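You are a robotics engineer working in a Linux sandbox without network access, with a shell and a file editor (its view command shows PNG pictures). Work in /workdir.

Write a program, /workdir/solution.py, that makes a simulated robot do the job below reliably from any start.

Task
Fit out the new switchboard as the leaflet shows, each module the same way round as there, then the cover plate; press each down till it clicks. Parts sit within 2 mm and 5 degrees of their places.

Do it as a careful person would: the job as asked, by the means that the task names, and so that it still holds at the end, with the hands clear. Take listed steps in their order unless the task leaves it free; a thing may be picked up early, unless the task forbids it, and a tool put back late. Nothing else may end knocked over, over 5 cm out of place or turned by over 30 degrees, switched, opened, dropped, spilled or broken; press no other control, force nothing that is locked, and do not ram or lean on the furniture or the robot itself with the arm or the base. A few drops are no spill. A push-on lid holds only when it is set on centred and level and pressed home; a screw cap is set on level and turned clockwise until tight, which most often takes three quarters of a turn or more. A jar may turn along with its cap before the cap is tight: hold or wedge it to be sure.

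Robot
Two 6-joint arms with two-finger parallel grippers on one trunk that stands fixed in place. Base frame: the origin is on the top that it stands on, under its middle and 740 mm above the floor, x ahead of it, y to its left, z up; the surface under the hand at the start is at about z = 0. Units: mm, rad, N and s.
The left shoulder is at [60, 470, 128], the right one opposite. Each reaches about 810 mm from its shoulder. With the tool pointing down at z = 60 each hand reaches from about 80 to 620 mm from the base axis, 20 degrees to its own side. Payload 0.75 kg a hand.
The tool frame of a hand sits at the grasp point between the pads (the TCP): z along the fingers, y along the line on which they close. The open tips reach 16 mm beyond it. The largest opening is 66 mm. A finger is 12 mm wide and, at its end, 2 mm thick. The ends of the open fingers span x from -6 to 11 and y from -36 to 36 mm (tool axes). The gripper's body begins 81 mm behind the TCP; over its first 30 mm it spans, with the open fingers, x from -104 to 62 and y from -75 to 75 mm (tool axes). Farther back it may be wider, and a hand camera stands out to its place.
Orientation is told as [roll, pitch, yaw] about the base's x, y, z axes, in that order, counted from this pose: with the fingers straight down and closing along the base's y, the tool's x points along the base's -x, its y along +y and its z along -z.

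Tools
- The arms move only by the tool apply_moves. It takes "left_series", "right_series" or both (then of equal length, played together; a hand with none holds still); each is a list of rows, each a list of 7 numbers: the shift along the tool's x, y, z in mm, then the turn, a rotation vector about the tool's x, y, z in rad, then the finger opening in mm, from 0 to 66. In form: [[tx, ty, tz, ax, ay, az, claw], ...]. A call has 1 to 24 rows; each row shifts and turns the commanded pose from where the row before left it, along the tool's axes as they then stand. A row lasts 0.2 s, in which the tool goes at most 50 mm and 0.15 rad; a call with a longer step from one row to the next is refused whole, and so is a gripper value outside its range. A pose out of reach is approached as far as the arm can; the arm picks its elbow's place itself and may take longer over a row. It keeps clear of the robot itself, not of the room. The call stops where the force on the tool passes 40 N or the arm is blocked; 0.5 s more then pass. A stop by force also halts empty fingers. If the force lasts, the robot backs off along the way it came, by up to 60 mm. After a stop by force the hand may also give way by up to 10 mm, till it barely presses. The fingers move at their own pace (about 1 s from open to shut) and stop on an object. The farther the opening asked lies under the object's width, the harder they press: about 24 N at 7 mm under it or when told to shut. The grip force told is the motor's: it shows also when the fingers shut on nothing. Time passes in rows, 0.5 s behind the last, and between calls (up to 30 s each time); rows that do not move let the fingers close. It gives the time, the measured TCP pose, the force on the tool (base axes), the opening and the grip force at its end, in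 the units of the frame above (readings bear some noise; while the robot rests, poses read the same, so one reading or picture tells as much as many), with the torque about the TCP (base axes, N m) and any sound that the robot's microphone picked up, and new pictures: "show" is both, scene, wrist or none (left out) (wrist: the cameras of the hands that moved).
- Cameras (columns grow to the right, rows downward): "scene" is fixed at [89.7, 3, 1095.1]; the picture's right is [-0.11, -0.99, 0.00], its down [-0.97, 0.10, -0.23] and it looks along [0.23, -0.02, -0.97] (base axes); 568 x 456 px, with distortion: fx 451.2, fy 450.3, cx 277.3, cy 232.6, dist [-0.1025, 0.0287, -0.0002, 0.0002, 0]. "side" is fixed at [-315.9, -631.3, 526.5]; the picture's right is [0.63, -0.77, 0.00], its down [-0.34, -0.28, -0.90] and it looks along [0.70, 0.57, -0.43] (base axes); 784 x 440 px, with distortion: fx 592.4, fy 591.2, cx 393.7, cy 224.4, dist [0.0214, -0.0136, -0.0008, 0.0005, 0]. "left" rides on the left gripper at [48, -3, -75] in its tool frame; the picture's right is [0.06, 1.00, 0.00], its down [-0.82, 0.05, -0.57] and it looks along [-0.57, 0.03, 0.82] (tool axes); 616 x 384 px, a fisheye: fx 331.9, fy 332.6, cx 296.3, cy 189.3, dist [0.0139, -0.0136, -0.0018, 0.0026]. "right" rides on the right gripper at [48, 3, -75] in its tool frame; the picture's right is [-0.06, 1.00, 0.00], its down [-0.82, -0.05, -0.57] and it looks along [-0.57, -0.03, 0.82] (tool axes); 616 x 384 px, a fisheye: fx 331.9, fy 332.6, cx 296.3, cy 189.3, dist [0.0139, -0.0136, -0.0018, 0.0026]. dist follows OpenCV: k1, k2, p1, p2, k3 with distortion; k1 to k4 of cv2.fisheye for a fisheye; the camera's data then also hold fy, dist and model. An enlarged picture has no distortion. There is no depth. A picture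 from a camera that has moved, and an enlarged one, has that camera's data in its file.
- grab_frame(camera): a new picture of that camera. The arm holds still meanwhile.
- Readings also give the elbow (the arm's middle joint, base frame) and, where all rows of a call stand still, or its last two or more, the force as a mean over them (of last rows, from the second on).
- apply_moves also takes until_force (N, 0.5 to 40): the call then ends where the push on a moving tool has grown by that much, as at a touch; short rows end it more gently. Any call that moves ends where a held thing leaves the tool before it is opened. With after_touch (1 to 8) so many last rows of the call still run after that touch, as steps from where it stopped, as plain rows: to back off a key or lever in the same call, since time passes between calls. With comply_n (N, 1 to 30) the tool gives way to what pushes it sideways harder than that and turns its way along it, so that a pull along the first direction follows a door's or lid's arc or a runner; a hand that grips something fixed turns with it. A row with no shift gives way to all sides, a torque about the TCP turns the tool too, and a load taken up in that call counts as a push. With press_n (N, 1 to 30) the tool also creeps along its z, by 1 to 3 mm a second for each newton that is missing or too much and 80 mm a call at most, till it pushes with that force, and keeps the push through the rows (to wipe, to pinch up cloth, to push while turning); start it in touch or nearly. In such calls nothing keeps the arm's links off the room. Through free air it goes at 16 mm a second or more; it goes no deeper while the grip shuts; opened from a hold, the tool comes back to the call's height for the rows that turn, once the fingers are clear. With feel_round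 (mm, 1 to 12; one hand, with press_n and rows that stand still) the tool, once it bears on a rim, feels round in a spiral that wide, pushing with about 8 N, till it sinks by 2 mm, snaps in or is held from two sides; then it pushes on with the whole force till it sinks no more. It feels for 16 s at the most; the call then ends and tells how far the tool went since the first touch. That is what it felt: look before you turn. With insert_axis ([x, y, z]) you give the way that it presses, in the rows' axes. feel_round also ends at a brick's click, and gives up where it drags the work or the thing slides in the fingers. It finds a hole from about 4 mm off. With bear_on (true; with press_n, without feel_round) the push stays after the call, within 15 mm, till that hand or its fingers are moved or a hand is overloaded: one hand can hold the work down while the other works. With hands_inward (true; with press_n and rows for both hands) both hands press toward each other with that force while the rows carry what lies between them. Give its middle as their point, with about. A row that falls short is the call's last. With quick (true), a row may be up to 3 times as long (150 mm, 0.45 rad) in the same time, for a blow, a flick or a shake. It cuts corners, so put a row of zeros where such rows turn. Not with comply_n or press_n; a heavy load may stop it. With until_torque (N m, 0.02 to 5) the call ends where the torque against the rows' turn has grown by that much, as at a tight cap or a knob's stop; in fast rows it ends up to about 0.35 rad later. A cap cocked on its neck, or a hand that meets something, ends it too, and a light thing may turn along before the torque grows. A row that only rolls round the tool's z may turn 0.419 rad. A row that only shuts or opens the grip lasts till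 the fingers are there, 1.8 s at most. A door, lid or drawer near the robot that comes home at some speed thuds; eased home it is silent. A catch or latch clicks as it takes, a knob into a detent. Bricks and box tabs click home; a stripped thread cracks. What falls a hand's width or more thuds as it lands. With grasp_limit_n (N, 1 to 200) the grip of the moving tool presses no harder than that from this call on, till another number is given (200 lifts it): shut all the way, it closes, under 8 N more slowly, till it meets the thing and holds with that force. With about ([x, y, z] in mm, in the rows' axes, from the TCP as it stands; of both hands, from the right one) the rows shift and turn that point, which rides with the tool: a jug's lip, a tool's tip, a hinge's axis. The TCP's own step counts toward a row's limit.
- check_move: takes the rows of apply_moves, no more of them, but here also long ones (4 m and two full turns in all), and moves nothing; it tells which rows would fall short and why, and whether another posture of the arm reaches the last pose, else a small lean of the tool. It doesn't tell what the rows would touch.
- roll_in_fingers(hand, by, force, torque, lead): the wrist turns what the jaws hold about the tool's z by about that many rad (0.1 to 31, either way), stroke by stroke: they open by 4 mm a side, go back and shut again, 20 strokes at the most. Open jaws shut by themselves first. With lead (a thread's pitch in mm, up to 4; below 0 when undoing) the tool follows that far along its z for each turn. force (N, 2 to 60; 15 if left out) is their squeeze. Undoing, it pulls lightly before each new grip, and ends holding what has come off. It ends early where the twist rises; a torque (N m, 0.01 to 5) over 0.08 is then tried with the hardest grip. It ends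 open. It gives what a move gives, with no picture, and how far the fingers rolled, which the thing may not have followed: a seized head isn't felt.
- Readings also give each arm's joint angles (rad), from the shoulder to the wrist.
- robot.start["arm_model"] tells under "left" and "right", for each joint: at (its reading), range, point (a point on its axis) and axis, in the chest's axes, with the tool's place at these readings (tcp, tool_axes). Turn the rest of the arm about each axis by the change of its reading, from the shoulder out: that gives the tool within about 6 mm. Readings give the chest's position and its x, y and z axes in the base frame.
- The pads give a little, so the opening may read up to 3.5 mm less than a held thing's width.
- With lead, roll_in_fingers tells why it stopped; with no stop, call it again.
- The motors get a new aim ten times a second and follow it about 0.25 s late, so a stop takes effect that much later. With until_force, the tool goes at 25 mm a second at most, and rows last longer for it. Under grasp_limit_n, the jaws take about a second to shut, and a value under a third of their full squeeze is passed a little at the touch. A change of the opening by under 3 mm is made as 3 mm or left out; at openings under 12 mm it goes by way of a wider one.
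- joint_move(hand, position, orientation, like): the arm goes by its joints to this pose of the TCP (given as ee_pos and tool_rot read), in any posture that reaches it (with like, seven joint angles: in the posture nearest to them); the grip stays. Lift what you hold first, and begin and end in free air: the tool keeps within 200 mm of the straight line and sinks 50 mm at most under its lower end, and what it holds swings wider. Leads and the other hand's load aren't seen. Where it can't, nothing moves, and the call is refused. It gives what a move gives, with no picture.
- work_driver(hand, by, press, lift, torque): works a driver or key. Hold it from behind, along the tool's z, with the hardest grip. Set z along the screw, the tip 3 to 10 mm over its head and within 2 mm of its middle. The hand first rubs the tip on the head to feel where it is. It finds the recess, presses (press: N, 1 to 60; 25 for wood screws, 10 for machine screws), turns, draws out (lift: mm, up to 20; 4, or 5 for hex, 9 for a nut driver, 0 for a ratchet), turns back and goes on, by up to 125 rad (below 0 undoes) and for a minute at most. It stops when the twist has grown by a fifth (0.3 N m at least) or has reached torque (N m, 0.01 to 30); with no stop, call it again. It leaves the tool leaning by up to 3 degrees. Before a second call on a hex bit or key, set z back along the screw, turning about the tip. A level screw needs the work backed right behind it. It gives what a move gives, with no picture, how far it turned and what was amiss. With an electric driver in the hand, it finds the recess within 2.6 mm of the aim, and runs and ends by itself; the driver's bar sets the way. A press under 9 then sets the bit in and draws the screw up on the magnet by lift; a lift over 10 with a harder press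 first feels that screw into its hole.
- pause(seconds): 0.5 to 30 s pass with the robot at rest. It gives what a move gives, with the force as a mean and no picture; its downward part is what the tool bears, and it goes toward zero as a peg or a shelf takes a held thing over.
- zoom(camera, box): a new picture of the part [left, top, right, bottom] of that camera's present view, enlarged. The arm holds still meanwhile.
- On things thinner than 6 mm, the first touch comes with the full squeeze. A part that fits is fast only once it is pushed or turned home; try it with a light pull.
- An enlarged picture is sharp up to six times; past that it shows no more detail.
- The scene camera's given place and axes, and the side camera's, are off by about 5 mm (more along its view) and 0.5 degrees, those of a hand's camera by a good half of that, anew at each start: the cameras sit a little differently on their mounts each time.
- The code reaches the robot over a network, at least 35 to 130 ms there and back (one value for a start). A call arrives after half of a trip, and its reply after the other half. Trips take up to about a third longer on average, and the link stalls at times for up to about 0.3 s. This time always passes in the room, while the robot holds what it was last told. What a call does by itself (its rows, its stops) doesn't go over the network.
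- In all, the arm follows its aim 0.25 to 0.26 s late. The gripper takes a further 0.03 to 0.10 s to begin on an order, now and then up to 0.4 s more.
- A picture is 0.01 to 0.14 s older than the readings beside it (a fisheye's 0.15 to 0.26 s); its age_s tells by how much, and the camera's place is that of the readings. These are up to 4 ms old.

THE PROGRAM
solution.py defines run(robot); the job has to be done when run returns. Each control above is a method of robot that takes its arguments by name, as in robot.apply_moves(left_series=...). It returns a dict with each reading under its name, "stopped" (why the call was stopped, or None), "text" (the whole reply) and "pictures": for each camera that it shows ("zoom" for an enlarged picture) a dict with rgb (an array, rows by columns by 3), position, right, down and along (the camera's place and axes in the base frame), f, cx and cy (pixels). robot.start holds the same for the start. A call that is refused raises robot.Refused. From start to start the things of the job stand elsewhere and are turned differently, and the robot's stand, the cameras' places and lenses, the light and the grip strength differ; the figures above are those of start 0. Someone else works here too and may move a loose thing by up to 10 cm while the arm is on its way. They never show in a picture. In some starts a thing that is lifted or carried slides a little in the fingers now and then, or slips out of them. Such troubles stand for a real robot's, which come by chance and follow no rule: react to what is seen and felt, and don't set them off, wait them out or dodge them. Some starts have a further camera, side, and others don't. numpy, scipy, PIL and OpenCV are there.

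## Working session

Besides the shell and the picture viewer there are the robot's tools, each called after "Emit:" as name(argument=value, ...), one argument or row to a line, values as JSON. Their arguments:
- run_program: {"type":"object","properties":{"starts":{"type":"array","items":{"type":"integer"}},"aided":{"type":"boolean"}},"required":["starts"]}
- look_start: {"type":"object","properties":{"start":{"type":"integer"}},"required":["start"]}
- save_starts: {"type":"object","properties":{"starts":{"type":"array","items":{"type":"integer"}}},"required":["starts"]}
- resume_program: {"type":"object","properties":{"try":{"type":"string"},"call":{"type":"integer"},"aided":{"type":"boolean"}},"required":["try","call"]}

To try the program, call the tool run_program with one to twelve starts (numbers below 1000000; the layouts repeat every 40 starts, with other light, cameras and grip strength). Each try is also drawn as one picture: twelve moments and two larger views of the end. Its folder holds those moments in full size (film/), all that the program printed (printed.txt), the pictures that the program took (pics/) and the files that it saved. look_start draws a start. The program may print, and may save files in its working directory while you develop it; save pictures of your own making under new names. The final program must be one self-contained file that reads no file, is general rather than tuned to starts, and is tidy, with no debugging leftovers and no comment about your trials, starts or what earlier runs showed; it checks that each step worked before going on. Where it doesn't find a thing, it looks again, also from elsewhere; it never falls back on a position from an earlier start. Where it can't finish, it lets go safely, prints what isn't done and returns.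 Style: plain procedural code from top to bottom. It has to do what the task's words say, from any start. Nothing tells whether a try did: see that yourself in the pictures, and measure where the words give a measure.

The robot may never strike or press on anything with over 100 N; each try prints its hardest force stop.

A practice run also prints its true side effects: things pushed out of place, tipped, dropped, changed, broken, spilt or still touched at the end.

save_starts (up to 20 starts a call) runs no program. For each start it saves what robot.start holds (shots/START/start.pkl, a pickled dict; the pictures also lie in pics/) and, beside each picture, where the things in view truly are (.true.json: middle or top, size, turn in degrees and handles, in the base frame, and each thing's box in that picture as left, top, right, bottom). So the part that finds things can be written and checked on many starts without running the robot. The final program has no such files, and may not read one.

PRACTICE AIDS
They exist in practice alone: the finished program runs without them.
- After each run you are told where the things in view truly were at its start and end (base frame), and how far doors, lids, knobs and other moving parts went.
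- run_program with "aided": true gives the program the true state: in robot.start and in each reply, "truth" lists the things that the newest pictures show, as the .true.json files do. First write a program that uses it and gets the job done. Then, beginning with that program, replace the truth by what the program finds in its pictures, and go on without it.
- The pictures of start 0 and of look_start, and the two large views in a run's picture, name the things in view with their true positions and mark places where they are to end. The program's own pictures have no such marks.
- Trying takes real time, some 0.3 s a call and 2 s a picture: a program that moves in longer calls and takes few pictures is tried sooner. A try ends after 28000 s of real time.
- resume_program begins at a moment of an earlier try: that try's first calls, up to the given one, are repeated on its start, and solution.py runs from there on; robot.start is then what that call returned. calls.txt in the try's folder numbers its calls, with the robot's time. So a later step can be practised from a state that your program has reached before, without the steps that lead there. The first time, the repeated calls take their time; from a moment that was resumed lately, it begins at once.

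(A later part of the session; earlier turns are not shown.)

```bash
cd /workdir && cat src/d_motion.py src/e_finding.py
```

```text
# ---------------------------------------------------------------- moving
# An arm keeps its last readings ("joints", "gap", "force"), how far its joints truly are
# from their readings ("error"), the tool's "pose" that follows from both, the angles it
# was last told ("aim"), and by how much those lead the joints through "sag" and friction.

JOINTS = [0, 1, 3, 4, 5, 6]
FRICTION = np.array([2.0, 8.0, 3.0, 0.5, 1.0, 2.0]) * 1e-3
WRIST = np.array([0.0, 0.0, -200.0])
MOST_STRETCH = 605.0
MOST_WAIST = 1.332
MOST_ROLL = 3.03
OPEN = 66.0


def make_arm(robot, name, job):
    start, model = robot.start, robot.start["arm_model"][name]
    chest = frame(start["chest position"], np.array(start["chest axes"]).T)
    axes = np.array(model["axis"])[JOINTS] @ chest[:3, :3].T
    tool = frame(model["tcp"], Rotation.from_matrix(np.array(model["tool_axes"]).T).as_matrix())
    arm = SimpleNamespace(robot=robot, job=job, name=name, side=1 if name == "left" else -1, claw=OPEN,
                          axes=axes / np.linalg.norm(axes, axis=1, keepdims=True),
                          points=apply(chest, np.array(model["point"])[JOINTS]),
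                          at=np.array(model["at"])[JOINTS], home=chest @ tool,
                          error=np.zeros(6), sag=np.zeros(6), lead=np.zeros(6),
                          clicked=False, box=None, origin=None, load=None, other=None, overviews=[], emptied=[])
    note(arm, start)
    arm.aim = arm.joints
    arm.mount = inverse(arm.pose) @ stated_camera(start["pictures"][name])
    return arm


def note(arm, reply):
    axes = Rotation.from_euler("xyz", reply[arm.name + "_tool_rot"]).as_matrix() @ DOWN_AXES
    arm.joints = solve(arm, frame(reply[arm.name + "_ee_pos"], axes),
                       np.array(reply[arm.name + "_joint angles"])[JOINTS])
    arm.pose = forward(arm, arm.joints + arm.error)[0]
    arm.gap, arm.squeeze = reply[arm.name + "_finger_gap"], reply[arm.name + "_gripper_force"]
    arm.force = reply[arm.name + "_wrist_force"][2]
    listen(arm, reply)


def listen(arm, reply):
    """Counts the parts that click home, less those that pop out again."""
    heard = " ".join(row for row in reply.get("text", "").splitlines() if row.startswith("heard"))
    clicks = heard.count("snap") + heard.count("click")
    arm.clicked |= clicks > 0
    arm.job.seated += clicks - heard.count("pop")


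def forward(arm, joints):
    """The tool's pose at these joint angles, and how it changes with each of them."""
    pose, axes, points = np.eye(4), [], []
    for axis, point, angle in zip(arm.axes, arm.points, joints - arm.at):
        axes.append(pose[:3, :3] @ axis)
        points.append(apply(pose, point))
        rotation = turn(axis * angle)
        pose = pose @ frame(point - rotation @ point, rotation)
    pose = pose @ arm.home
    return pose, np.r_[np.cross(axes, pose[:3, 3] - points).T, np.transpose(axes)]


def solve(arm, goal, joints):
    """The joint angles near the given ones that bring the tool to the goal."""
    joints = joints.copy()
    for _ in range(40):
        pose, jacobian = forward(arm, joints)
        miss = np.r_[goal[:3, 3] - pose[:3, 3], turn_vector(goal[:3, :3] @ pose[:3, :3].T)]
        if norm(miss[:3]) < 0.01 and norm(miss[3:]) < 1e-4:
            break
        step = np.linalg.lstsq(jacobian, miss, rcond=None)[0]
        joints += step * min(1, 0.4 / np.abs(step).max())
        joints[2] = max(joints[2], 0.1)
    joints[5] = wrap(joints[5])
    return joints


def wrist_of(arm, pose):
    """The wrist's distance from the shoulder, its bearing toward the middle and its height."""
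    x, y, z = apply(pose, WRIST) - arm.points[1]
    return norm((x, y, z)), np.arctan2(-arm.side * y, x), z


def within_reach(arm, goal):
    stretch, bearing, z = wrist_of(arm, goal)
    radius = np.sqrt(min(stretch, MOST_STRETCH) ** 2 - z * z)
    bearing = min(bearing, MOST_WAIST)
    wrist = arm.points[1] + (radius * np.cos(bearing), -arm.side * radius * np.sin(bearing), z)
    return shifted(goal, wrist - apply(goal, WRIST))


def waypoints(arm, joints, stride):
    """Poses that take the wrist straight from the aim to these angles, rolling the way it can."""
    a, b = (forward(arm, angles)[0] @ frame(WRIST) for angles in (arm.aim, joints))
    roll = (joints - arm.aim)[[0, 5]] @ np.sign(arm.axes[[0, 5], 2])
    swing = turn_vector(b[:3, :3] @ a[:3, :3].T @ turn(-roll * UP))
    way = norm(b[:3, 3] - a[:3, 3]) + norm(WRIST) * (norm(swing) + 0.5 * abs(roll))
    count = int(np.ceil(max(way / stride, (abs(roll) + norm(swing)) / 0.14, 1)))
    return [frame(a[:3, 3] + t * (b[:3, 3] - a[:3, 3]), turn(t * swing) @ turn(t * roll * UP) @ a[:3, :3])
            @ frame(-WRIST) for t in np.arange(count + 1) / count]


def play(arm, rows):
    """Sends the rows. False if the robot cut them short."""
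    for first in range(0, len(rows), 24):
        series = [[*map(float, row), float(arm.claw)] for row in rows[first:first + 24]]
        reply = arm.robot.apply_moves(**{arm.name + "_series": series})
        note(arm, reply)
        if reply["stopped"] or "out of reach" in reply["text"]:
            arm.aim, arm.sag, arm.lead = arm.joints, np.zeros(6), np.zeros(6)
            return False
    return True


def drive(arm, aim, stride=45.0):
    aim = np.r_[min(aim[0], MOST_WAIST), aim[1:5], np.clip(aim[5], -MOST_ROLL, MOST_ROLL)]
    poses = waypoints(arm, aim, stride)
    arm.aim = aim
    return play(arm, [as_six(inverse(a) @ b) for a, b in zip(poses, poses[1:])])


def move(arm, goal, stride=45.0):
    """Moves the tool through free air, allowing for the joints' sag and friction."""
    joints = solve(arm, within_reach(arm, goal), arm.joints + arm.error) - arm.error
    arm.sag = arm.aim - arm.joints - arm.lead * FRICTION
    arm.lead = np.clip(arm.lead + (joints - arm.joints) / 1.5e-3, -1, 1)
    return drive(arm, joints + arm.sag + arm.lead * FRICTION, stride)


def push(arm, depth):
    """Sets the aim lower, which makes the soft arm press harder on what it touches."""
    return drive(arm, solve(arm, shifted(forward(arm, arm.aim)[0], -depth * UP), arm.aim), 6.0)


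def ease(arm):
    """Takes the load off a tool that has met something, and leaves it where it is."""
    arm.lead = np.zeros(6)
    return drive(arm, arm.joints + arm.sag, 15.0)


def rise(arm, height):
    if arm.pose[2, 3] < height - 8:
        move(arm, shifted(arm.pose, (height - arm.pose[2, 3]) * UP), 30.0)


def set_claw(arm, claw):
    arm.claw = claw
    play(arm, [np.zeros(6)])


def pointing_down(x, y, z, yaw=0.0):
    return flat(x, y, z, yaw) @ frame(axes=DOWN_AXES)


def park(arm):
    rise(arm, 130)
    goal = pointing_down(240, arm.side * 440, 200)
    return any(move(arm, goal) for _ in range(3))


def look(arm):
    note(arm, arm.robot.pause(seconds=0.5))
    reply = arm.robot.grab_frame(camera=arm.name)
    listen(arm, reply)
    view = make_view(reply["pictures"][arm.name], arm.pose @ arm.mount)
    mask_fingers(view, arm.mount, arm.gap)
    return view


# ---------------------------------------------------------------- finding things

NEAR_YAWS = np.radians(np.arange(-12, 13, 3))
TILTED = [10, 10, 12, 0.12, 0.12, 0.15]
STEADY = [6, 6, 6, 0.04, 0.04, 0.08]
# Places of the tool for an overview (x, y toward the arm's own side, yaw) and the x they show.
VANTAGES = [(x, y, yaw, shown) for y in (30, 130, 235, 345, 450)
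            for x, yaw, shown in ((200, 0.0, 330), (320, -2.8, 190))]


def convincing(result, share=0.7, colour=0.35):
    return result["share"] > share and result["colour"] > colour and result["seen"] > 0.15


def surely_the_box(result):
    """Glare may wash out its colours; then its edges have to match all the better."""
    return convincing(result, 0.75) or convincing(result, 0.85, -1)


def calibrate_camera(arm, picture):
    """Finds where the hand's camera truly sits from where it sees the fingers."""
    view, guess = make_view(picture, np.eye(4)), inverse(arm.mount)
    best = max((fit(view, fingers_shape(arm.gap), guess, [4] * 3 + [0.005] * 3, (12, 5, 2.5, 2),
                    start=guess @ frame((x, y, 0))) for x, y in itertools.product((-4, 0, 4), repeat=2)),
               key=lambda result: result["share"])
    if best["share"] > 0.7:
        arm.mount = inverse(best["pose"])
    return best["share"] > 0.7


def overviews(arm, near, count):
    """Yields batches of new views of the table, first of the point `near`, then of the rest."""
    places = sorted(VANTAGES, key=lambda place: np.hypot(place[3] - near[0], arm.side * place[1] - near[1]))
    for first in range(0, len(places), count):
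        views = []
        for x, y, yaw, _ in places[first:first + count]:
            rise(arm, 130)
            move(arm, pointing_down(x, arm.side * y, 190, arm.side * yaw))
            views.append(look(arm))
        yield views


def scan(view, part, height, level, yaws, count, others=(), spread=LOOSE):
    """Searches the whole of an overview for a part that stands at about this height."""
    ahead = view["pose"][:2, 2] / norm(view["pose"][:2, 2])
    x, y = view["pose"][:2, 3] + 170 * ahead
    return find(view, part, flat(x, y, height), level, (220, 220), yaws, count, others, spread)


def refine_tilt(view, part, level, best):
    """Improves a find of a flat part that may lie aslant, by trying other tilts."""
    for _ in range(3):
        if not 0.25 < best["share"] < 0.9:
            break
        tries = [find(view, part, best["pose"] @ frame(axes=turn(tilt)), level, (25, 25), NEAR_YAWS, 1, (), TILTED)[0]
                 for tilt in ((0, 0, 0), (0.12, 0, 0), (-0.12, 0, 0), (0, 0.1, 0), (0, -0.1, 0))]
        best = max([best] + tries, key=lambda result: result["share"] + 0.3 * result["colour"])
    return best


def seek_box(arm, filled, near):
    for views in overviews(arm, near, 1):
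        best = scan(views[0], BOXES[filled], BOX_TOP, 0, ALL_ROUND, 5, carried(arm))[0]
        if surely_the_box(best):
            arm.box = best["pose"]
            return True
    return False


def sight_box(arm, view, filled, others=()):
    """Updates the box's pose from a close view, searching around if it is not where it was."""
    part = BOXES[filled]
    result = fit(view, part, arm.box, STEADY, others=others)
    if result["share"] < 0.75 or norm(result["pose"][:3, 3] - arm.box[:3, 3]) > 8:
        found = find(view, part, arm.box, 0, (120, 120), np.radians(np.arange(-30, 31, 3)), 5, others)
        result = max([result] + found, key=lambda each: each["count"] * each["share"])
    if result["share"] < 0.65 or result["count"] < (55 if result["share"] > 0.85 else 120):
        return False
    arm.box = result["pose"]
    return True


def calibrate_joints(arm):
    """Finds the joints' errors from views of the box, which stands level at a known height."""
    sights = []
    for yaw in (-0.2, -1.8):
        way = np.array([np.cos(yaw), arm.side * np.sin(yaw)])
        x, y = arm.box[:2, 3] - 35 * way
        move(arm, pointing_down(x, y, 170, arm.side * yaw))
        best = find(look(arm), BOXES[0], arm.box, 0, (50, 50), NEAR_YAWS)[0]
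        if not surely_the_box(best):
            return False
        sights.append((arm.joints, inverse(arm.pose) @ best["pose"]))

    def misfit(unknowns):
        back = inverse(flat(*unknowns[6:8], BOX_TOP, unknowns[8]))
        misses = [as_six(back @ forward(arm, joints + unknowns[:6])[0] @ seen) * (1, 1, 1, 150, 150, 150)
                  for joints, seen in sights]
        return np.r_[np.ravel(misses), unknowns[:6] * (100, 40, 30, 14, 14, 11)]

    answer = least_squares(misfit, np.r_[np.zeros(6), arm.box[:2, 3], yaw_of(arm.box)], x_scale="jac")
    if np.abs(answer.fun).max() > 3:
        return False
    arm.error, arm.box = answer.x[:6], flat(*answer.x[6:8], BOX_TOP, answer.x[8])
    arm.pose, arm.origin = forward(arm, arm.joints + arm.error)[0], arm.box
    return True


def get_ready(arm):
    """Calibrates the arm's camera and joints, and finds the box."""
    if not calibrate_camera(arm, arm.robot.start["pictures"][arm.name]):
        if not any(calibrate_camera(arm, views[0]) for views in overviews(arm, (190, arm.side * 130), 1)):
            return False
    return any(seek_box(arm, 0, (300, 0)) and calibrate_joints(arm) for _ in range(3))


def carried(arm):
    return [(arm.load.part, arm.pose @ arm.load.pose)] if arm.load else []


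def sight_load(arm, view, others=()):
    """Updates where the held part sits in the fingers; it may have slid down or swung. Where
    it shows too faintly for that, it is taken to sit as before."""
    load, axes = arm.load, arm.pose[:3, :3]
    gripped, last = arm.pose @ load.gripped, arm.pose @ load.pose
    slid = [last] + [shifted(gripped, -drop * UP) for drop in (0, 3, 6, 9, 12)]
    swung = (frame(gripped[:3, 3] + x * axes[:, 0] - drop * UP, turn(swing * axes[:, 1]) @ gripped[:3, :3])
             for x in (-5, 0, 5) for drop in (0, 4, 8, 12) for swing in np.linspace(-0.54, 0.54, 7))
    for starts, spread, share in ((slid, [1.5, 0.7, 5, 0.015, 0.025, 0.015], 0.62),
                                  (swung, [6, 0.7, 8, 0.015, 0.3, 0.015], 0.8)):
        best = max((fit(view, load.part, gripped, spread, (6, 3, 2, 2), others, start, axes) for start in starts),
                   key=lambda result: result["share"] + 0.3 * result["marks"])
        if best["share"] > share:
            load.pose = inverse(arm.pose) @ best["pose"]
            break
    return best["share"] > 0.4
```

```bash
cd /workdir && cat src/f_handling.py
```

```text
# ---------------------------------------------------------------- handling
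# A grip is the tool's pose over the point of a part where the fingertips are to be. The
# fingers close along the part's y (crosswise: along its x), and the tool may lean about
# that line to reach farther.

TIP_HALF = 8.5
LEANS = (0, 0.13, -0.13, 0.26, -0.26, 0.38, -0.38)
GRIPS = [frame(TIP_HALF * abs(np.sin(lean)) * UP, turn(flip * UP) @ turn((0, lean, 0)) @ DOWN_AXES) @ frame(-TIP)
         for lean in LEANS for flip in (0, np.pi)]
CROSS_GRIPS = [flat(0, 0, 0, np.pi / 2) @ grip for grip in GRIPS[:10]]
HAND_CORNERS = np.array([(-104, -40, -100), (-104, 40, -100), (62, -75, -100), (62, 75, -100)], float)
RAIL_ENDS = np.array([(0, -75, -95), (0, 75, -95)], float)
CARRY = 128.0


def lifted(pose, height):
    return pose @ frame((0, 0, height))


def strain(arm, pose, grip):
    """How awkward it is to hold a part at this pose and a little above; 50 or more is too much."""
    tool = lifted(pose, 22) @ grip
    stretch, bearing, _ = wrist_of(arm, tool)
    roll = wrap(bearing + arm.side * yaw_of(tool @ frame(axes=DOWN_AXES)))
    corners = apply(tool, HAND_CORNERS)
    from_foot = np.linalg.norm((apply(tool, RAIL_ENDS) - arm.points[1])[:, :2], axis=1).min()
    return (max(0, (stretch - 560) / 20) ** 2 + 3 * max(0, stretch - 596) + max(0, (200 - stretch) / 10) ** 2
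            + max(0, (bearing - 1.24) / 0.05) ** 2 + 1500 * max(0, bearing - 1.315)
            + max(0, (138 - from_foot) / 4.5) ** 2
            + 500 * max(0, abs(roll) - 2.8) + 10 * (1 + grip[2, 2]) + 0.3 * grip[2, 0]
            + max(0, corners[:, 0].max() - 500) / 30 + max(0, np.abs(corners[:, 1]).max() - 545) / 10
            + max(0, 120 - np.linalg.norm(corners[:, :2], axis=1).min()) / 10)


def best_grip(arm, source, target, grips=GRIPS):
    return min(((strain(arm, source, grip) + strain(arm, target, grip), grip) for grip in grips),
               key=lambda entry: entry[0])


def grasp(arm, part, pose, grip, tips, width, others=()):
    """Takes a part by its width, with the fingertips `tips` above its origin."""
    arm.claw = width + 16
    for height, near, tries in ((22, 2.5, 4), (tips + 1.5, 0, 1), (tips, 1.3 if tips > -3 else 2, 3)):
        for _ in range(tries):
            goal = lifted(pose, height) @ grip
            miss = (goal - arm.pose)[:3, 3]
            if height == tips and (arm.force > 11 or norm(miss[:2]) < 3 and abs(miss[2]) < near):
                break
            free = move(arm, goal, 20.0 if height > 20 else 7.0)
            result = fit(look(arm), part, pose, STEADY, others=others)
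            if not free or result["share"] < 0.6 or result["marks"] < 0.35 or arm.pose[2, 3] > goal[2, 3] + 12:
                ease(arm)
                return False
            pose = result["pose"]
            if norm((lifted(pose, height) @ grip - arm.pose)[:2, 3]) < near:
                break
    if arm.force > 11:
        ease(arm)
    held = inverse(arm.pose) @ pose
    held[1, 3] = 0
    set_claw(arm, 0)
    if abs(arm.gap - width + 1.2) > 2.8:
        set_claw(arm, width + 16)
        return False
    arm.load = SimpleNamespace(part=part, pose=held, gripped=held, width=width, source=pose)
    return True


def holding(arm):
    """Whether the part is still held. A grip that reads slack has a moment to take hold again."""
    if arm.load and arm.squeeze < 8:
        note(arm, arm.robot.pause(seconds=1.5))
    if arm.load and arm.gap < arm.load.width - 4.5:
        arm.load = None
    return arm.load is not None


def lift(arm, height=CARRY):
    rise(arm, height)
    return holding(arm)


def tip_level(arm):
    """How high the fingers' lowest corner is above the held part's origin."""
    return apply(inverse(arm.load.pose), [TIP + (x, 0, 0) for x in (-TIP_HALF, TIP_HALF)])[:, 2].min()


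def release(arm, room):
    set_claw(arm, arm.load.width + room)
    arm.load = None


def put_back(arm):
    """Sets the held part down where it was taken."""
    rise(arm, CARRY)
    for height, stride in ((CARRY - 20 - arm.load.source[2, 3], 45.0), (20, 15.0), (6, 7.0), (-2, 4.0)):
        move(arm, lifted(arm.load.source, height) @ inverse(arm.load.pose), stride)
    ease(arm)
    release(arm, 16)
    rise(arm, CARRY)


def offset_from(arm, target):
    """The held part's pose as seen from its target on the box."""
    return inverse(arm.box @ target) @ arm.pose @ arm.load.pose


def hold_over(arm, target, height, stride=45.0):
    offset = offset_from(arm, target)
    if height - 2.5 < offset[2, 3] < height:
        height = offset[2, 3]
    return move(arm, lifted(arm.box @ target, height) @ inverse(arm.load.pose), stride)


def observe(arm, filled):
    """Sees the held part and the box in one picture."""
    view = look(arm)
    return (holding(arm) and sight_load(arm, view, [(BOXES[filled], arm.box)])
            and sight_box(arm, view, filled, carried(arm)))


def sideways_miss(arm, target, corners):
    return np.abs(apply(offset_from(arm, target), corners) - corners)[:, :2].max()


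def line_up(arm, filled, target, corners, stages):
    """Brings the held part down over its target by stages of (height, allowed miss)."""
    for height, allowed in stages:
        for attempt in range(8):
            hold_over(arm, target, height, 45.0 if allowed > 3 else 7.0)
            if not observe(arm, filled):
                return False
            if (sideways_miss(arm, target, corners) < allowed + 0.15 * attempt
                    and offset_from(arm, target)[2, 3] < height + 2.5 + allowed):
                break
        else:
            return False
    return True


def feed_in(arm, target, corners, rim, depth):
    """Lowers the held part by small steps, centring it with each, till it is `depth` past the
    rim that it has to pass. Where it bears on that rim, it is rubbed round in a small circle."""
    rubs = 0
    for attempt in range(22):
        height = offset_from(arm, target)[2, 3]
        if height < rim - depth or not holding(arm) or rubs > 7:
            break
        rubs += height < rim + 1.5 and arm.force > 9
        astray = rim + 1.5 < height < rim + 7 and sideways_miss(arm, target, corners) > 1 + 0.05 * attempt
        aside = 0.2 * rubs * np.array([np.cos(2.2 * rubs), np.sin(2.2 * rubs), 0])
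        step = 0 if astray or arm.force > 9 + 0.4 * attempt else np.clip(height - rim, 3.5, 6)
        hold_over(arm, target @ frame(aside), height - step, 5.0)
    return holding(arm) and offset_from(arm, target)[2, 3] < rim - depth


def press(arm, depth, most):
    """Goes down by the depth and then presses harder and harder, up to `most` N, till it clicks."""
    free = move(arm, shifted(arm.pose, -depth * UP), 6.0)
    for _ in range(14):
        if arm.clicked or not free or arm.force > most:
            break
        free = push(arm, 3.5)
    ease(arm)
    return arm.clicked


def press_on(arm, base, top, grip):
    """Presses on a part close below, `top` high above its base, with the lowest corner of the
    shut fingers. A leaning tool presses in line with that base, so as not to wedge the part."""
    corner = TIP - (TIP_HALF * np.sign(round(grip[2, 0], 2)), 0, top / grip[2, 2])
    pose = frame(base[:3, 3], base[:3, :3] @ grip[:3, :3]) @ frame(-corner)
    move(arm, shifted(pose, 20 * UP), 20.0)
    set_claw(arm, 0)
    for _ in range(3):
        move(arm, shifted(pose, 7 * UP), 8.0)
        if norm((pose - arm.pose)[:2, 3]) < 2.5:
            break
    return press(arm, arm.pose[2, 3] - pose[2, 3] + 3, 33)


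def look_down(arm):
    """A view of what the fingers have just touched, with them out of the way."""
    rise(arm, 105)
    arm.claw = OPEN
    move(arm, shifted(arm.pose, 15 * UP))
    return look(arm)
```

```bash
cd /workdir && cat src/g_job.py
```

```text
# ---------------------------------------------------------------- the job

LEDGES = [flat(x, y, BODY) for x in (-95, 95) for y in (-45, 0, 45)]
WINDOW_CORNERS = np.array([(x, y, 0) for x in (-WINDOW_X, WINDOW_X) for y in (-WINDOW_FAR, WINDOW_FAR)])


def slot_of(step):
    return flat(*LEAFLET[step][1:], 0)


def body_corners(kind):
    w = half_width(kind) - 1.7
    return np.array([(x, y, -BODY) for x in (-w, w) for y in (-19, 19)])


def in_slot(arm, pose, filled):
    x, y, z = (inverse(arm.box) @ pose)[:3, 3]
    return any(np.hypot(x - sx, y - sy) < 12 and z < 12 for _, sx, sy in LEAFLET[:filled])


def box_for(taker, arm):
    """Where the taker has the box, going by where the arm last saw it."""
    box = taker.origin @ inverse(arm.origin) @ arm.box
    return flat(*box[:2, 3], BOX_TOP, yaw_of(box))


def hand_to(taker, arm):
    """Gives the taker its turn at the box."""
    if taker is not arm:
        park(arm)
        taker.box = box_for(taker, arm)
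    return taker


def module_yaws(kind, heading):
    """A module that looks the same either way round is taken to face as the others do."""
    return heading + np.radians(np.arange(-90, 90, 10) if kind in SYMMETRIC else np.arange(0, 360, 10))


def maybe_drawn(arm, result):
    """Whether a find may be one of the drawings on the leaflet, which stands beyond the tray."""
    taken = arm.job.taken.values()
    beyond = max(pose[0, 3] for pose in taken) + 50 if len(taken) >= 4 else 470
    return result["pose"][0, 3] > beyond and abs(result["pose"][1, 3]) < 300 and result["share"] < 0.88


def likely_modules(arm, step, near):
    """Yields places where the step's module may stand, from the overviews at hand and new ones."""
    kind = LEAFLET[step][0]
    heading = np.angle(sum(np.exp(1j * yaw_of(pose)) for pose in arm.job.taken.values()))
    for views in itertools.chain([arm.overviews], overviews(arm, near, 2)):
        if views is not arm.overviews:
            arm.overviews, arm.emptied = views, []
        found = [result for view in views
                 for result in scan(view, MODULES[kind], BODY + 3, CAP, module_yaws(kind, heading), 7,
                                    [(BOXES[step], arm.box)], [5, 5, 4, 0.04, 0.04, 0.15])
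                 if convincing(result, 0.65, 1 - result["share"]) and not maybe_drawn(arm, result)]
        tried = list(arm.emptied)
        for result in sorted(found, key=lambda result: -result["share"] - result["colour"] - result["marks"]):
            place = result["pose"][:2, 3]
            if all(norm(place - other) > 20 for other in tried) and len(tried) < len(arm.emptied) + 3:
                tried.append(place)
                yield flat(*place, result["pose"][2, 3], yaw_of(result["pose"]))


def plan(arm, source, slot, failed=()):
    """The grip for a module. If no grip does for both its place and its slot, also the ledge
    of the box on which it is to be set down, and the arm that takes it from there."""
    cost, grip = best_grip(arm, source, arm.box @ slot)
    options = [SimpleNamespace(cost=cost, grip=grip, ledge=None, taker=arm, way="direct")]
    for ledge, taker in itertools.product(LEDGES, (arm, arm.other)):
        box = box_for(taker, arm)
        onward = best_grip(taker, box @ ledge, box @ slot)[0]
        for way, grips, extra in (("lengthwise", GRIPS, 5), ("crosswise", CROSS_GRIPS, 8)):
            cost, grip = best_grip(arm, source, arm.box @ ledge, grips)
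            options.append(SimpleNamespace(cost=cost + onward + extra, grip=grip, ledge=ledge, taker=taker,
                                           way=f"{way} to {taker.name}"))
    return min(options, key=lambda option: option.cost + 3 * failed.count(option.way) ** 2)


def confirm_module(arm, step, guess):
    """Looks at a module from close above, from other sides if glare or shade leave a doubt.
    Gives its pose if it is of the step's kind."""
    kind, grip = LEAFLET[step][0], plan(arm, guess, slot_of(step)).grip
    arm.claw = 60
    rise(arm, CARRY)
    above = lifted(guess, max(55, CARRY - 25 - guess[2, 3]))
    for back, swing in ((10, 0), (30, 1.2), (30, -1.2)):
        move(arm, above @ flat(0, 0, 0, swing) @ grip @ frame((back, 0, 0)))
        found = find(look(arm), MODULES[kind], guess @ flat(0, 0, 0, -yaw_of(guess)), CAP, (70, 70),
                     module_yaws(kind, yaw_of(guess)), 5, [(BOXES[step], arm.box)], STEADY)
        found = [result for result in found if convincing(result, 0.6, -1) and not in_slot(arm, result["pose"], step)]
        poses = [result["pose"] for result in found if convincing(result, 0.75, 0.4) and result["marks"] > 0.6]
        if poses or not found:
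            break
    return min(poses, key=lambda pose: norm(pose[:3, 3] - guess[:3, 3]), default=None)


def locate_module(arm, step, hints):
    """Gives the arm that has found the step's module, and the module's pose or None."""
    for _ in range(2):
        near = hints[0][:2, 3] if hints else (330, arm.side * 290)
        for guess in itertools.chain(hints, likely_modules(arm, step, near)):
            pose = confirm_module(arm, step, guess)
            if pose is not None:
                return arm, pose
        arm, hints = hand_to(arm.other, arm), []
    return arm, None


def bring(arm, filled, target, corners, stages):
    """Lines the held part up over its target, looking for the box anew if it has gone."""
    for _ in range(3):
        if line_up(arm, filled, target, corners, stages):
            return True
        if not lift(arm) or not seek_box(arm, filled, arm.box[:2, 3]):
            break
    return False


def insert_module(arm, step):
    """Lowers the held module into its slot, as far as the fingers allow, and lets go."""
    slot, corners = slot_of(step), body_corners(LEAFLET[step][0])
    if not bring(arm, step, slot, corners, [(50, 12), (29, 2.5)]):
        return False
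    for _ in range(4):
        if feed_in(arm, slot, corners, BODY, 3.5):
            lowest = max(-tip_level(arm), 3)
            for _ in range(2):
                if offset_from(arm, slot)[2, 3] > lowest + 2.5:
                    hold_over(arm, slot, lowest - 2, 5.0)
            ease(arm)
            release(arm, 10)
            return True
        ease(arm)
        if not holding(arm) or not line_up(arm, step, slot, corners, [(29, 2.5)]):
            break
    return False


def set_on_ledge(arm, step, ledge):
    if not bring(arm, step, ledge, body_corners(LEAFLET[step][0]), [(34, 12), (15, 2.5), (5, 2)]):
        return False
    hold_over(arm, ledge, -3, 4.0)
    ease(arm)
    release(arm, 16)
    return True


def seat_height(arm, step):
    """How far the step's module stands above its seat, or None if it is not seen in its slot."""
    view = look_down(arm)
    if not sight_box(arm, view, step + 1):
        return None
    slot = arm.box @ slot_of(step)
    result = max((fit(view, MODULES[LEAFLET[step][0]], lifted(slot, z), [1, 1, 4, 0.05, 0.05, 0.03],
                      (5, 3, 2, 2), [(BOXES[step], arm.box)]) for z in (0, 3, 6, 10)),
                 key=lambda result: result["share"])
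    return (inverse(slot) @ result["pose"])[2, 3] if result["share"] > 0.5 else None


def press_module(arm, step, grip, x=0.0, height=2.0):
    top = MODULES[LEAFLET[step][0]]["blocks"][:, 1, 2].max()
    press_on(arm, arm.box @ slot_of(step) @ frame((x, 0, height)), top, grip)


def seat_module(arm, step, grip):
    """Presses the module in the step's slot, on one spot after another, till it clicks. Gives
    how far it is left above its seat, or None if it is not seen there."""
    height = 2.0
    for x in (0, 0, 3.5, -3.5):
        if not arm.clicked and height is not None:
            press_module(arm, step, grip, x, height)
        height = 0.0 if arm.clicked else seat_height(arm, step)
    return height


def press_loose(arm, count):
    """If fewer than `count` parts are home, as one has popped out, presses the modules again."""
    for step in range(len(LEAFLET)):
        if arm.job.seated >= count:
            break
        slots = [(each, box_for(each, arm) @ slot_of(step)) for each in (arm, arm.other)]
        options = [(*best_grip(each, slot, slot), each, slot) for each, slot in slots]
        _, grip, taker, slot = min(options, key=lambda option: option[0] + 10 * (option[2] is not arm))
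        arm = hand_to(taker, arm)
        rise(arm, CARRY)
        move(arm, lifted(slot, 55) @ grip)
        sight_box(arm, look_down(arm), len(LEAFLET))
        arm.clicked = False
        press_module(arm, step, grip)
    return arm


def fit_module(arm, step):
    """Fetches the step's module and fits it. Gives the arm at work, and whether it is done."""
    kind, slot, hints, failed = LEAFLET[step][0], slot_of(step), [], []
    for _ in range(10):
        arm, pose = locate_module(arm, step, hints)
        if pose is None:
            break
        arm.job.taken.setdefault(step, pose)
        choice = plan(arm, pose, slot, failed)
        width = 2 * half_width(kind) if choice.way.startswith("crosswise") else 44
        tips = max(-7, BOX_TOP + 1 - pose[2, 3]) if pose[2, 3] > BOX_TOP - 5 else -7
        hints, arm.clicked = [flat(*pose[:3, 3], yaw_of(pose))], False
        if grasp(arm, MODULES[kind], pose, choice.grip, tips, width, [(BOXES[step], arm.box)]) and lift(arm):
            arm.emptied.append(pose[:2, 3])
            if choice.ledge is None and insert_module(arm, step):
                height = seat_module(arm, step, choice.grip)
                if height is not None and height < 0.7:
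                    return arm, True
                hints = [arm.box @ lifted(slot, height or 12)]
            elif choice.ledge is not None and set_on_ledge(arm, step, choice.ledge):
                arm = hand_to(choice.taker, arm)
                hints, failed = [arm.box @ choice.ledge], []
                continue
        if holding(arm):
            put_back(arm)
        failed.append(choice.way)
    return arm, False


def confirm_cover(arm, guess):
    """Looks at the cover from close above. Gives its pose and the grip for it, or None."""
    poses = [guess @ flat(0, 0, 0, angle) for angle in (0, np.pi)]
    _, grip, pose = min(((*best_grip(arm, pose, arm.box), pose) for pose in poses), key=lambda option: option[0])
    arm.claw = OPEN
    rise(arm, CARRY)
    move(arm, lifted(pose, max(75, 115 - pose[2, 3])) @ grip)
    view = look(arm)
    best = find(view, COVER, pose, COVER_THICK, (60, 60), 2 * NEAR_YAWS, 3, (), TILTED)[0]
    best = refine_tilt(view, COVER, COVER_THICK, best)
    return (best["pose"], grip) if convincing(best, 0.7, 0.2) else None


def likely_covers(arm):
    for views in overviews(arm, (300, arm.side * 340), 1):
        for height in (15, 50):
            best = scan(views[0], COVER, height, COVER_THICK, ALL_ROUND[:30], 5, (), TILTED)[0]
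            best = refine_tilt(views[0], COVER, COVER_THICK, best)
            if convincing(best, 0.55, 0.2) and not maybe_drawn(arm, best):
                yield best["pose"]
                break


def locate_cover(arm, hints):
    """Gives the arm that has found the cover, and its pose and grip or None."""
    for _ in range(2):
        for guess in itertools.chain(hints, likely_covers(arm)):
            found = confirm_cover(arm, guess)
            if found is not None:
                return arm, found
        arm, hints = hand_to(arm.other, arm), []
    return arm, None


def carry_cover(arm):
    """Lifts the cover and, unless it has swung in the fingers, turns it in the open."""
    if not lift(arm, CARRY + 15) or not sight_load(arm, look(arm)):
        return False
    if norm(as_six(inverse(arm.load.gripped) @ arm.load.pose)[3:]) > 0.3:
        return False
    goal = arm.box @ inverse(arm.load.pose)
    if norm((goal - arm.pose)[:2, 3]) > 60 or norm(as_six(inverse(goal) @ arm.pose)[3:]) > 0.5:
        for axes in (arm.pose, goal):
            move(arm, frame((270, arm.side * 210, CARRY + 15), axes[:3, :3]))
    return holding(arm) and bring(arm, len(LEAFLET), np.eye(4), WINDOW_CORNERS, [(80, 25), (40, 4)])


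def lay_cover(arm):
    """Lowers the held cover over the modules' caps, as far as the fingers allow, and lets go."""
    if not bring(arm, len(LEAFLET), np.eye(4), WINDOW_CORNERS, [(19, 1)]):
        return False
    if tip_level(arm) > 1:
        feed_in(arm, np.eye(4), WINDOW_CORNERS, CAP, min(tip_level(arm) - 0.7, 3))
        ease(arm)
    if not holding(arm):
        return False
    release(arm, 4)
    return True


def cover_height(arm):
    """How far the cover's highest corner is above its seat, or None if it is not on the box."""
    view = look_down(arm)
    box = fit(view, BOXES[-1], arm.box, STEADY, others=[(COVER, lifted(arm.box, 2))])
    result = max((fit(view, COVER, lifted(arm.box, z), STEADY, others=[(BOXES[-1], arm.box)]) for z in (0, 4, 8, 12)),
                 key=lambda result: result["share"])
    if box["share"] > 0.6:
        arm.box = box["pose"]
    return apply(inverse(arm.box) @ result["pose"], WINDOW_CORNERS)[:, 2].max() if result["share"] > 0.6 else None


def seat_cover(arm):
    """If the cover lies round the caps, presses it, on one spot after another, till it clicks."""
    grip = best_grip(arm, arm.box, arm.box)[1]
    for x in (0, 0, -45, 45):
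        height = None if arm.clicked else cover_height(arm)
        if height is None or height > 8.5:
            break
        press_on(arm, arm.box @ frame((x, 0, min(height, 4))), COVER_THICK, grip)
    return arm.clicked


def fit_cover(arm):
    """Fetches the cover and fits it. Gives the arm at work, and whether it is done."""
    hints = []
    for _ in range(8):
        arm, found = locate_cover(arm, hints)
        if found is None:
            break
        pose, grip = found
        on_caps = norm((pose - arm.box)[:2, 3]) < 15
        tips = 4 if on_caps else np.clip(TRAY_FLOOR + 2 - pose[2, 3], -6, 1.5)
        hints, arm.clicked = [pose], False
        if grasp(arm, COVER, pose, grip, tips, 2 * WINDOW_NEAR) and (on_caps or carry_cover(arm)):
            hints = [lifted(arm.box, CAP), pose]
            if lay_cover(arm) and seat_cover(arm):
                return arm, True
        if holding(arm):
            put_back(arm)
            hints = [pose]
    return arm, False


def do_job(left, right):
    """Gives what is not done, or None."""
    park(left)
    for arm in (right, left):
        if not get_ready(arm):
            return "no module is fitted, as the box was not found"
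        if arm is right:
            park(arm)
    for step, (kind, _, _) in enumerate(LEAFLET):
        arm, done = fit_module(hand_to(left, arm), step)
        if not done:
            return f"module {step + 1} ({kind}), the modules after it and the cover plate are not fitted"
    arm, done = fit_cover(hand_to(right, press_loose(arm, len(LEAFLET))))
    if not done:
        return "the cover plate is not fitted"
    press_loose(arm, len(LEAFLET) + 1)
    return None if arm.job.seated > len(LEAFLET) else "a part was not heard to click home"


def run(robot):
    job = SimpleNamespace(seated=0, taken={})
    left, right = make_arm(robot, "left", job), make_arm(robot, "right", job)
    left.other, right.other = right, left
    try:
        missing = do_job(left, right)
    except robot.Refused as refusal:
        missing = f"the robot refused a move ({refusal})"
    for arm in (left, right):
        if holding(arm):
            put_back(arm)
        park(arm)
    if missing:
        print("Not done:", missing)
```

```bash
cd /workdir && cat dev/hooks.py dev/trace.py dev/run.py dev/ed.py dev/sum.py dev/slides.py; ls
```

```text
# ---- dev hooks
import pickle, time as _time
np.set_printoptions(precision=1, suppress=True, linewidth=200)
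LOG = []
def show6(T): return np.r_[T[:3,3],np.degrees(Rotation.from_matrix(T[:3,:3]).as_euler('xyz'))]
def dump(): pickle.dump(LOG, open('log.pkl', 'wb'))
class Proxy:
    def __init__(s, robot):
        s._r = robot; s.start = robot.start; s.Refused = robot.Refused; s.n = 0; s.f = open('replies.txt', 'w')
    def __getattr__(s, name):
        fn = getattr(s._r, name)
        def call(**kw):
            t0 = _time.time(); r = fn(**kw); s.n += 1; t1 = _time.time(); own = t0 - getattr(s, 't1') if 't1' in s.__dict__ else 0; s.t1 = t1
            odd = [l for l in r.get('text', '').split('\n') if (l.split(':')[0] not in r or 'reach' in l or 'heard' in l) and 'allow a turn' not in l] + ([str(r['stopped'])] if r.get('stopped') else [])
            h = 'left' if 'left_series' in kw else 'right' if 'right_series' in kw else None
            line = f"#{s.n} t={r.get('time')} w={own:.1f}+{t1-t0:.1f} {name} {kw.get('camera', '')}"
            if h and name == 'apply_moves': line += f"{h} rows={len(kw[h+'_series'])} claw={kw[h+'_series'][-1][6]:.0f} p={r[h+'_ee_pos']} rot={r[h+'_tool_rot']} F={r[h+'_wrist_force']} gap={r[h+'_finger_gap']} grip={r[h+'_gripper_force']} q={r[h+'_joint angles']}"
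            s.f.write(line + (' | ' + ' | '.join(odd) if odd and name != 'grab_frame' else '') + '\n'); s.f.flush()
            return r
        return call

# ---- dev trace
TR = SimpleNamespace(f=None, robot=None, fits=[])
def tr(*a): print(f'#{TR.robot.n}', *a, file=TR.f, flush=True)
def _sc(r): return '%.2f/m%.2f%s/%d %s' % (r['share'], r['marks'], '/c%.2f' % r['colour'] if 'colour' in r else '', r['count'], show6(r['pose']).round(1))
def _name(part):
    for k, v in MODULES.items():
        if v is part: return k
    for k, v in enumerate(BOXES):
        if v is part: return f'box{k}'
    return 'cover' if part is COVER else 'fingers'
_look, _fit, _find = look, fit, find
VIEWS = {}
def look(arm):
    v = _look(arm); v['n'] = TR.robot.n
    VIEWS[v['n']] = dict(name=arm.name, pose=v['pose'], tool=arm.pose, mount=arm.mount, gap=arm.gap, cam={k: v[k] for k in ('f', 'fy', 'cx', 'cy', 'dist', 'model')})
    return v
DEPTH = [0]
def fit(view, part, guess, *a, **k):
    r = _fit(view, part, guess, *a, **k)
    if not DEPTH[0] and 'n' in view and _name(part) != 'fingers':
        TR.fits.append((view['n'], _name(part), guess, r)); tr('   fit', _name(part), _sc(r))
    return r
def find(view, part, guess, *a, **k):
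    DEPTH[0] += 1; rs = _find(view, part, guess, *a, **k); DEPTH[0] -= 1
    TR.fits.append((view['n'], _name(part), guess, rs[0])); tr('   find in', view['n'], _name(part), ' | '.join(_sc(r) for r in rs[:2]))
    return rs
def _wrap(name, say):
    inner = globals()[name]
    def outer(*a, **k):
        r = inner(*a, **k); tr(name, say(r, *a)); return r
    globals()[name] = outer
def _short(r): return r.name if isinstance(r, SimpleNamespace) else show6(r).round(1) if isinstance(r, np.ndarray) and r.shape == (4, 4) else r
for _n in 'calibrate_camera seek_box confirm_module insert_module set_on_ledge seat_height seat_module press_on put_back cover_height lay_cover carry_cover press_loose seat_cover line_up'.split():
    if _n in globals(): _wrap(_n, lambda r, *a: f'{a[0].name} {_short(r)} F={a[0].force}')
_wrap('calibrate_joints', lambda r, arm: f'{r} {np.degrees(arm.error)} {show6(arm.box)}')
_wrap('grasp', lambda r, arm, part, pose, grip, *a: f'{arm.name} {_name(part)} {r} gap {arm.gap} lean {np.degrees(np.arcsin(grip[2,0])):.0f} held {show6(inverse(arm.load.pose)@frame(TIP,DOWN_AXES)) if arm.load else None}')
_wrap('observe', lambda r, arm, *a: f'{r} held {show6(inverse(arm.load.pose)@frame(TIP,DOWN_AXES)) if arm.load else None} at {show6(inverse(arm.box)@arm.pose@arm.load.pose) if arm.load else None}')
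_wrap('fit_cover', lambda r, arm: f'COVER {r[0].name} {r[1]}')
_wrap('plan', lambda r, arm, *a: f'{r.way} {r.cost:.1f} {None if r.ledge is None else r.ledge[:2,3]}')
_wrap('hold_over', lambda r, arm, target, height, *a: f'{height:.1f} -> {show6(offset_from(arm, target))} F={arm.force}')
_wrap('feed_in', lambda r, arm, *a: f'{r}')
_wrap('fit_module', lambda r, arm, step, *a: f'STEP {step} {r[0].name} {r[1]}')
_run = run
def run(robot):
    TR.robot = Proxy(robot); TR.f = open('trace.txt', 'w')
    try: _run(TR.robot)
    finally: pickle.dump((VIEWS, TR.fits), open('fits.pkl', 'wb'))
exec(open('/workdir/dev/viz.py').read())
from PIL import Image
class Run:
        s.path=path if '/' in path else glob.glob(f'/workdir/runs/{path}*')[0]
        s.V,s.F=pickle.load(open(s.path+'/fits.pkl','rb'))
        s.files=dict(zip(s.V,sorted((f for f in glob.glob(s.path+'/pics/*.png') if '/000_' not in f),key=lambda f:int(f.split('/')[-1].split('_')[0]))))
    def view(s,n):
        d=s.V[n]; rgb=np.array(Image.open(s.files[n]).convert('RGB'))
        v=make_view(dict(d['cam'],rgb=rgb),d['pose']); mask_fingers(v,d['mount'],d['gap']); v['tool']=d['tool']; v['n']=n
        return v
    def part(s,name):
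        return MODULES[name] if name in MODULES else COVER if name=='cover' else BOXES[int(name[3:])]
    def items(s,n):
        out={}
        for m,name,g,r in s.F:
            if m==n and (name not in out or r['count']>out[name]['count']): out[name]=r
        return [(s.part(k),r['pose']) for k,r in out.items()]
    def show(s,ns,cols=2,scale=1,over=True,crop=None):
        ims=[]
        for n in ns:
            im=draw(s.view(n),s.items(n) if over else [],scale=scale,mask=False)
            if crop: im=im[crop[1]*scale:crop[3]*scale,crop[0]*scale:crop[2]*scale].copy()
            cv2.putText(im,str(n),(5,18),0,0.6,(0,255,255),2); ims.append(im)
        while len(ims)%cols: ims.append(0*ims[0])
        cv2.imwrite('/workdir/v/a.png',np.vstack([np.hstack(ims[i:i+cols]) for i in range(0,len(ims),cols)]))
def sub(path,a,b):
    path='/workdir/'+path
    s=open(path).read(); assert s.count(a)==1,(path,a,s.count(a)); open(path,'w').write(s.replace(a,b))
def redef(path,name,text):
    "replace a top-level function (or append if absent)"
    import re
    path='/workdir/'+path; s=open(path).read()
    m=re.search(r'^def '+name+r'\(.*?(?=^\S|\Z)',s,re.S|re.M)
    assert m,name
    open(path,'w').write(s[:m.start()]+(text.strip('\n')+'\n\n\n' if text.strip() else '')+s[m.end():])
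import sys,glob,re
for d in sorted(glob.glob('/workdir/runs/%s_*'%sys.argv[1]),key=lambda d:int(d.split('start')[-1])):
    t=open(d+'/trace.txt').read(); r=open(d+'/replies.txt').read()
    c=lambda p:len(re.findall(p,t))
    odd=[(m[0],m[1][:45]) for m in re.findall(r'^(#\d+).* \| ((?!heard: snap$).*)$',r,re.M)]
    print(d.split('/')[-1],'steps',c('STEP \d+ \w+ True'),'cover',c('COVER \w+ True'),'ledge',c('set_on_ledge'),'graspF',c('grasp \w+ \w+ False'),'confN',c('confirm_module \w+ None'),'lineF',c('line_up \w+ False'),'line',c('line_up'),'feed',c('feed_in'),'press',c('press_on'),'calls',r.count('\n'),'obsF',c('observe False'),'putback',c('put_back'),odd[:6])
import sys,glob,re,numpy as np
for d in sorted(glob.glob('/workdir/runs/%s_*'%sys.argv[1]),key=lambda d:int(d.split('start')[-1])):
    out=[];cur=None
    for l in open(d+'/trace.txt'):
        m=re.search(r'grasp \w+ (\w+) True.*held \[(.*?)\]',l)
        if m:
            cur=[m[1],np.array(m[2].split(),float),None]; out.append(cur)
        m=re.search(r'observe \w+ held \[(.*?)\]',l)
        if m and cur: cur[2]=np.array(m[1].split(),float)
    r=open(d+'/replies.txt').read()
    slack=[m[0] for m in re.findall(r'^(#\d+).*claw=0 .*gap=(\d\d\.\d) grip=(\d\.\d|1[0-4]\.\d) ',r,re.M)]
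    print(d.split('_')[-1],len(out),'net',r.count('snap')-r.count('pop'),[(k[:3],round(b[2]-a[2],1),round(b[4]-a[4])) for k,a,b in out if b is not None and (b[2]-a[2]>1.4 or abs(b[4]-a[4])>3)],slack)
__pycache__
build.sh
dev
pics
runs
shots
solution.py
src
start0
v
```

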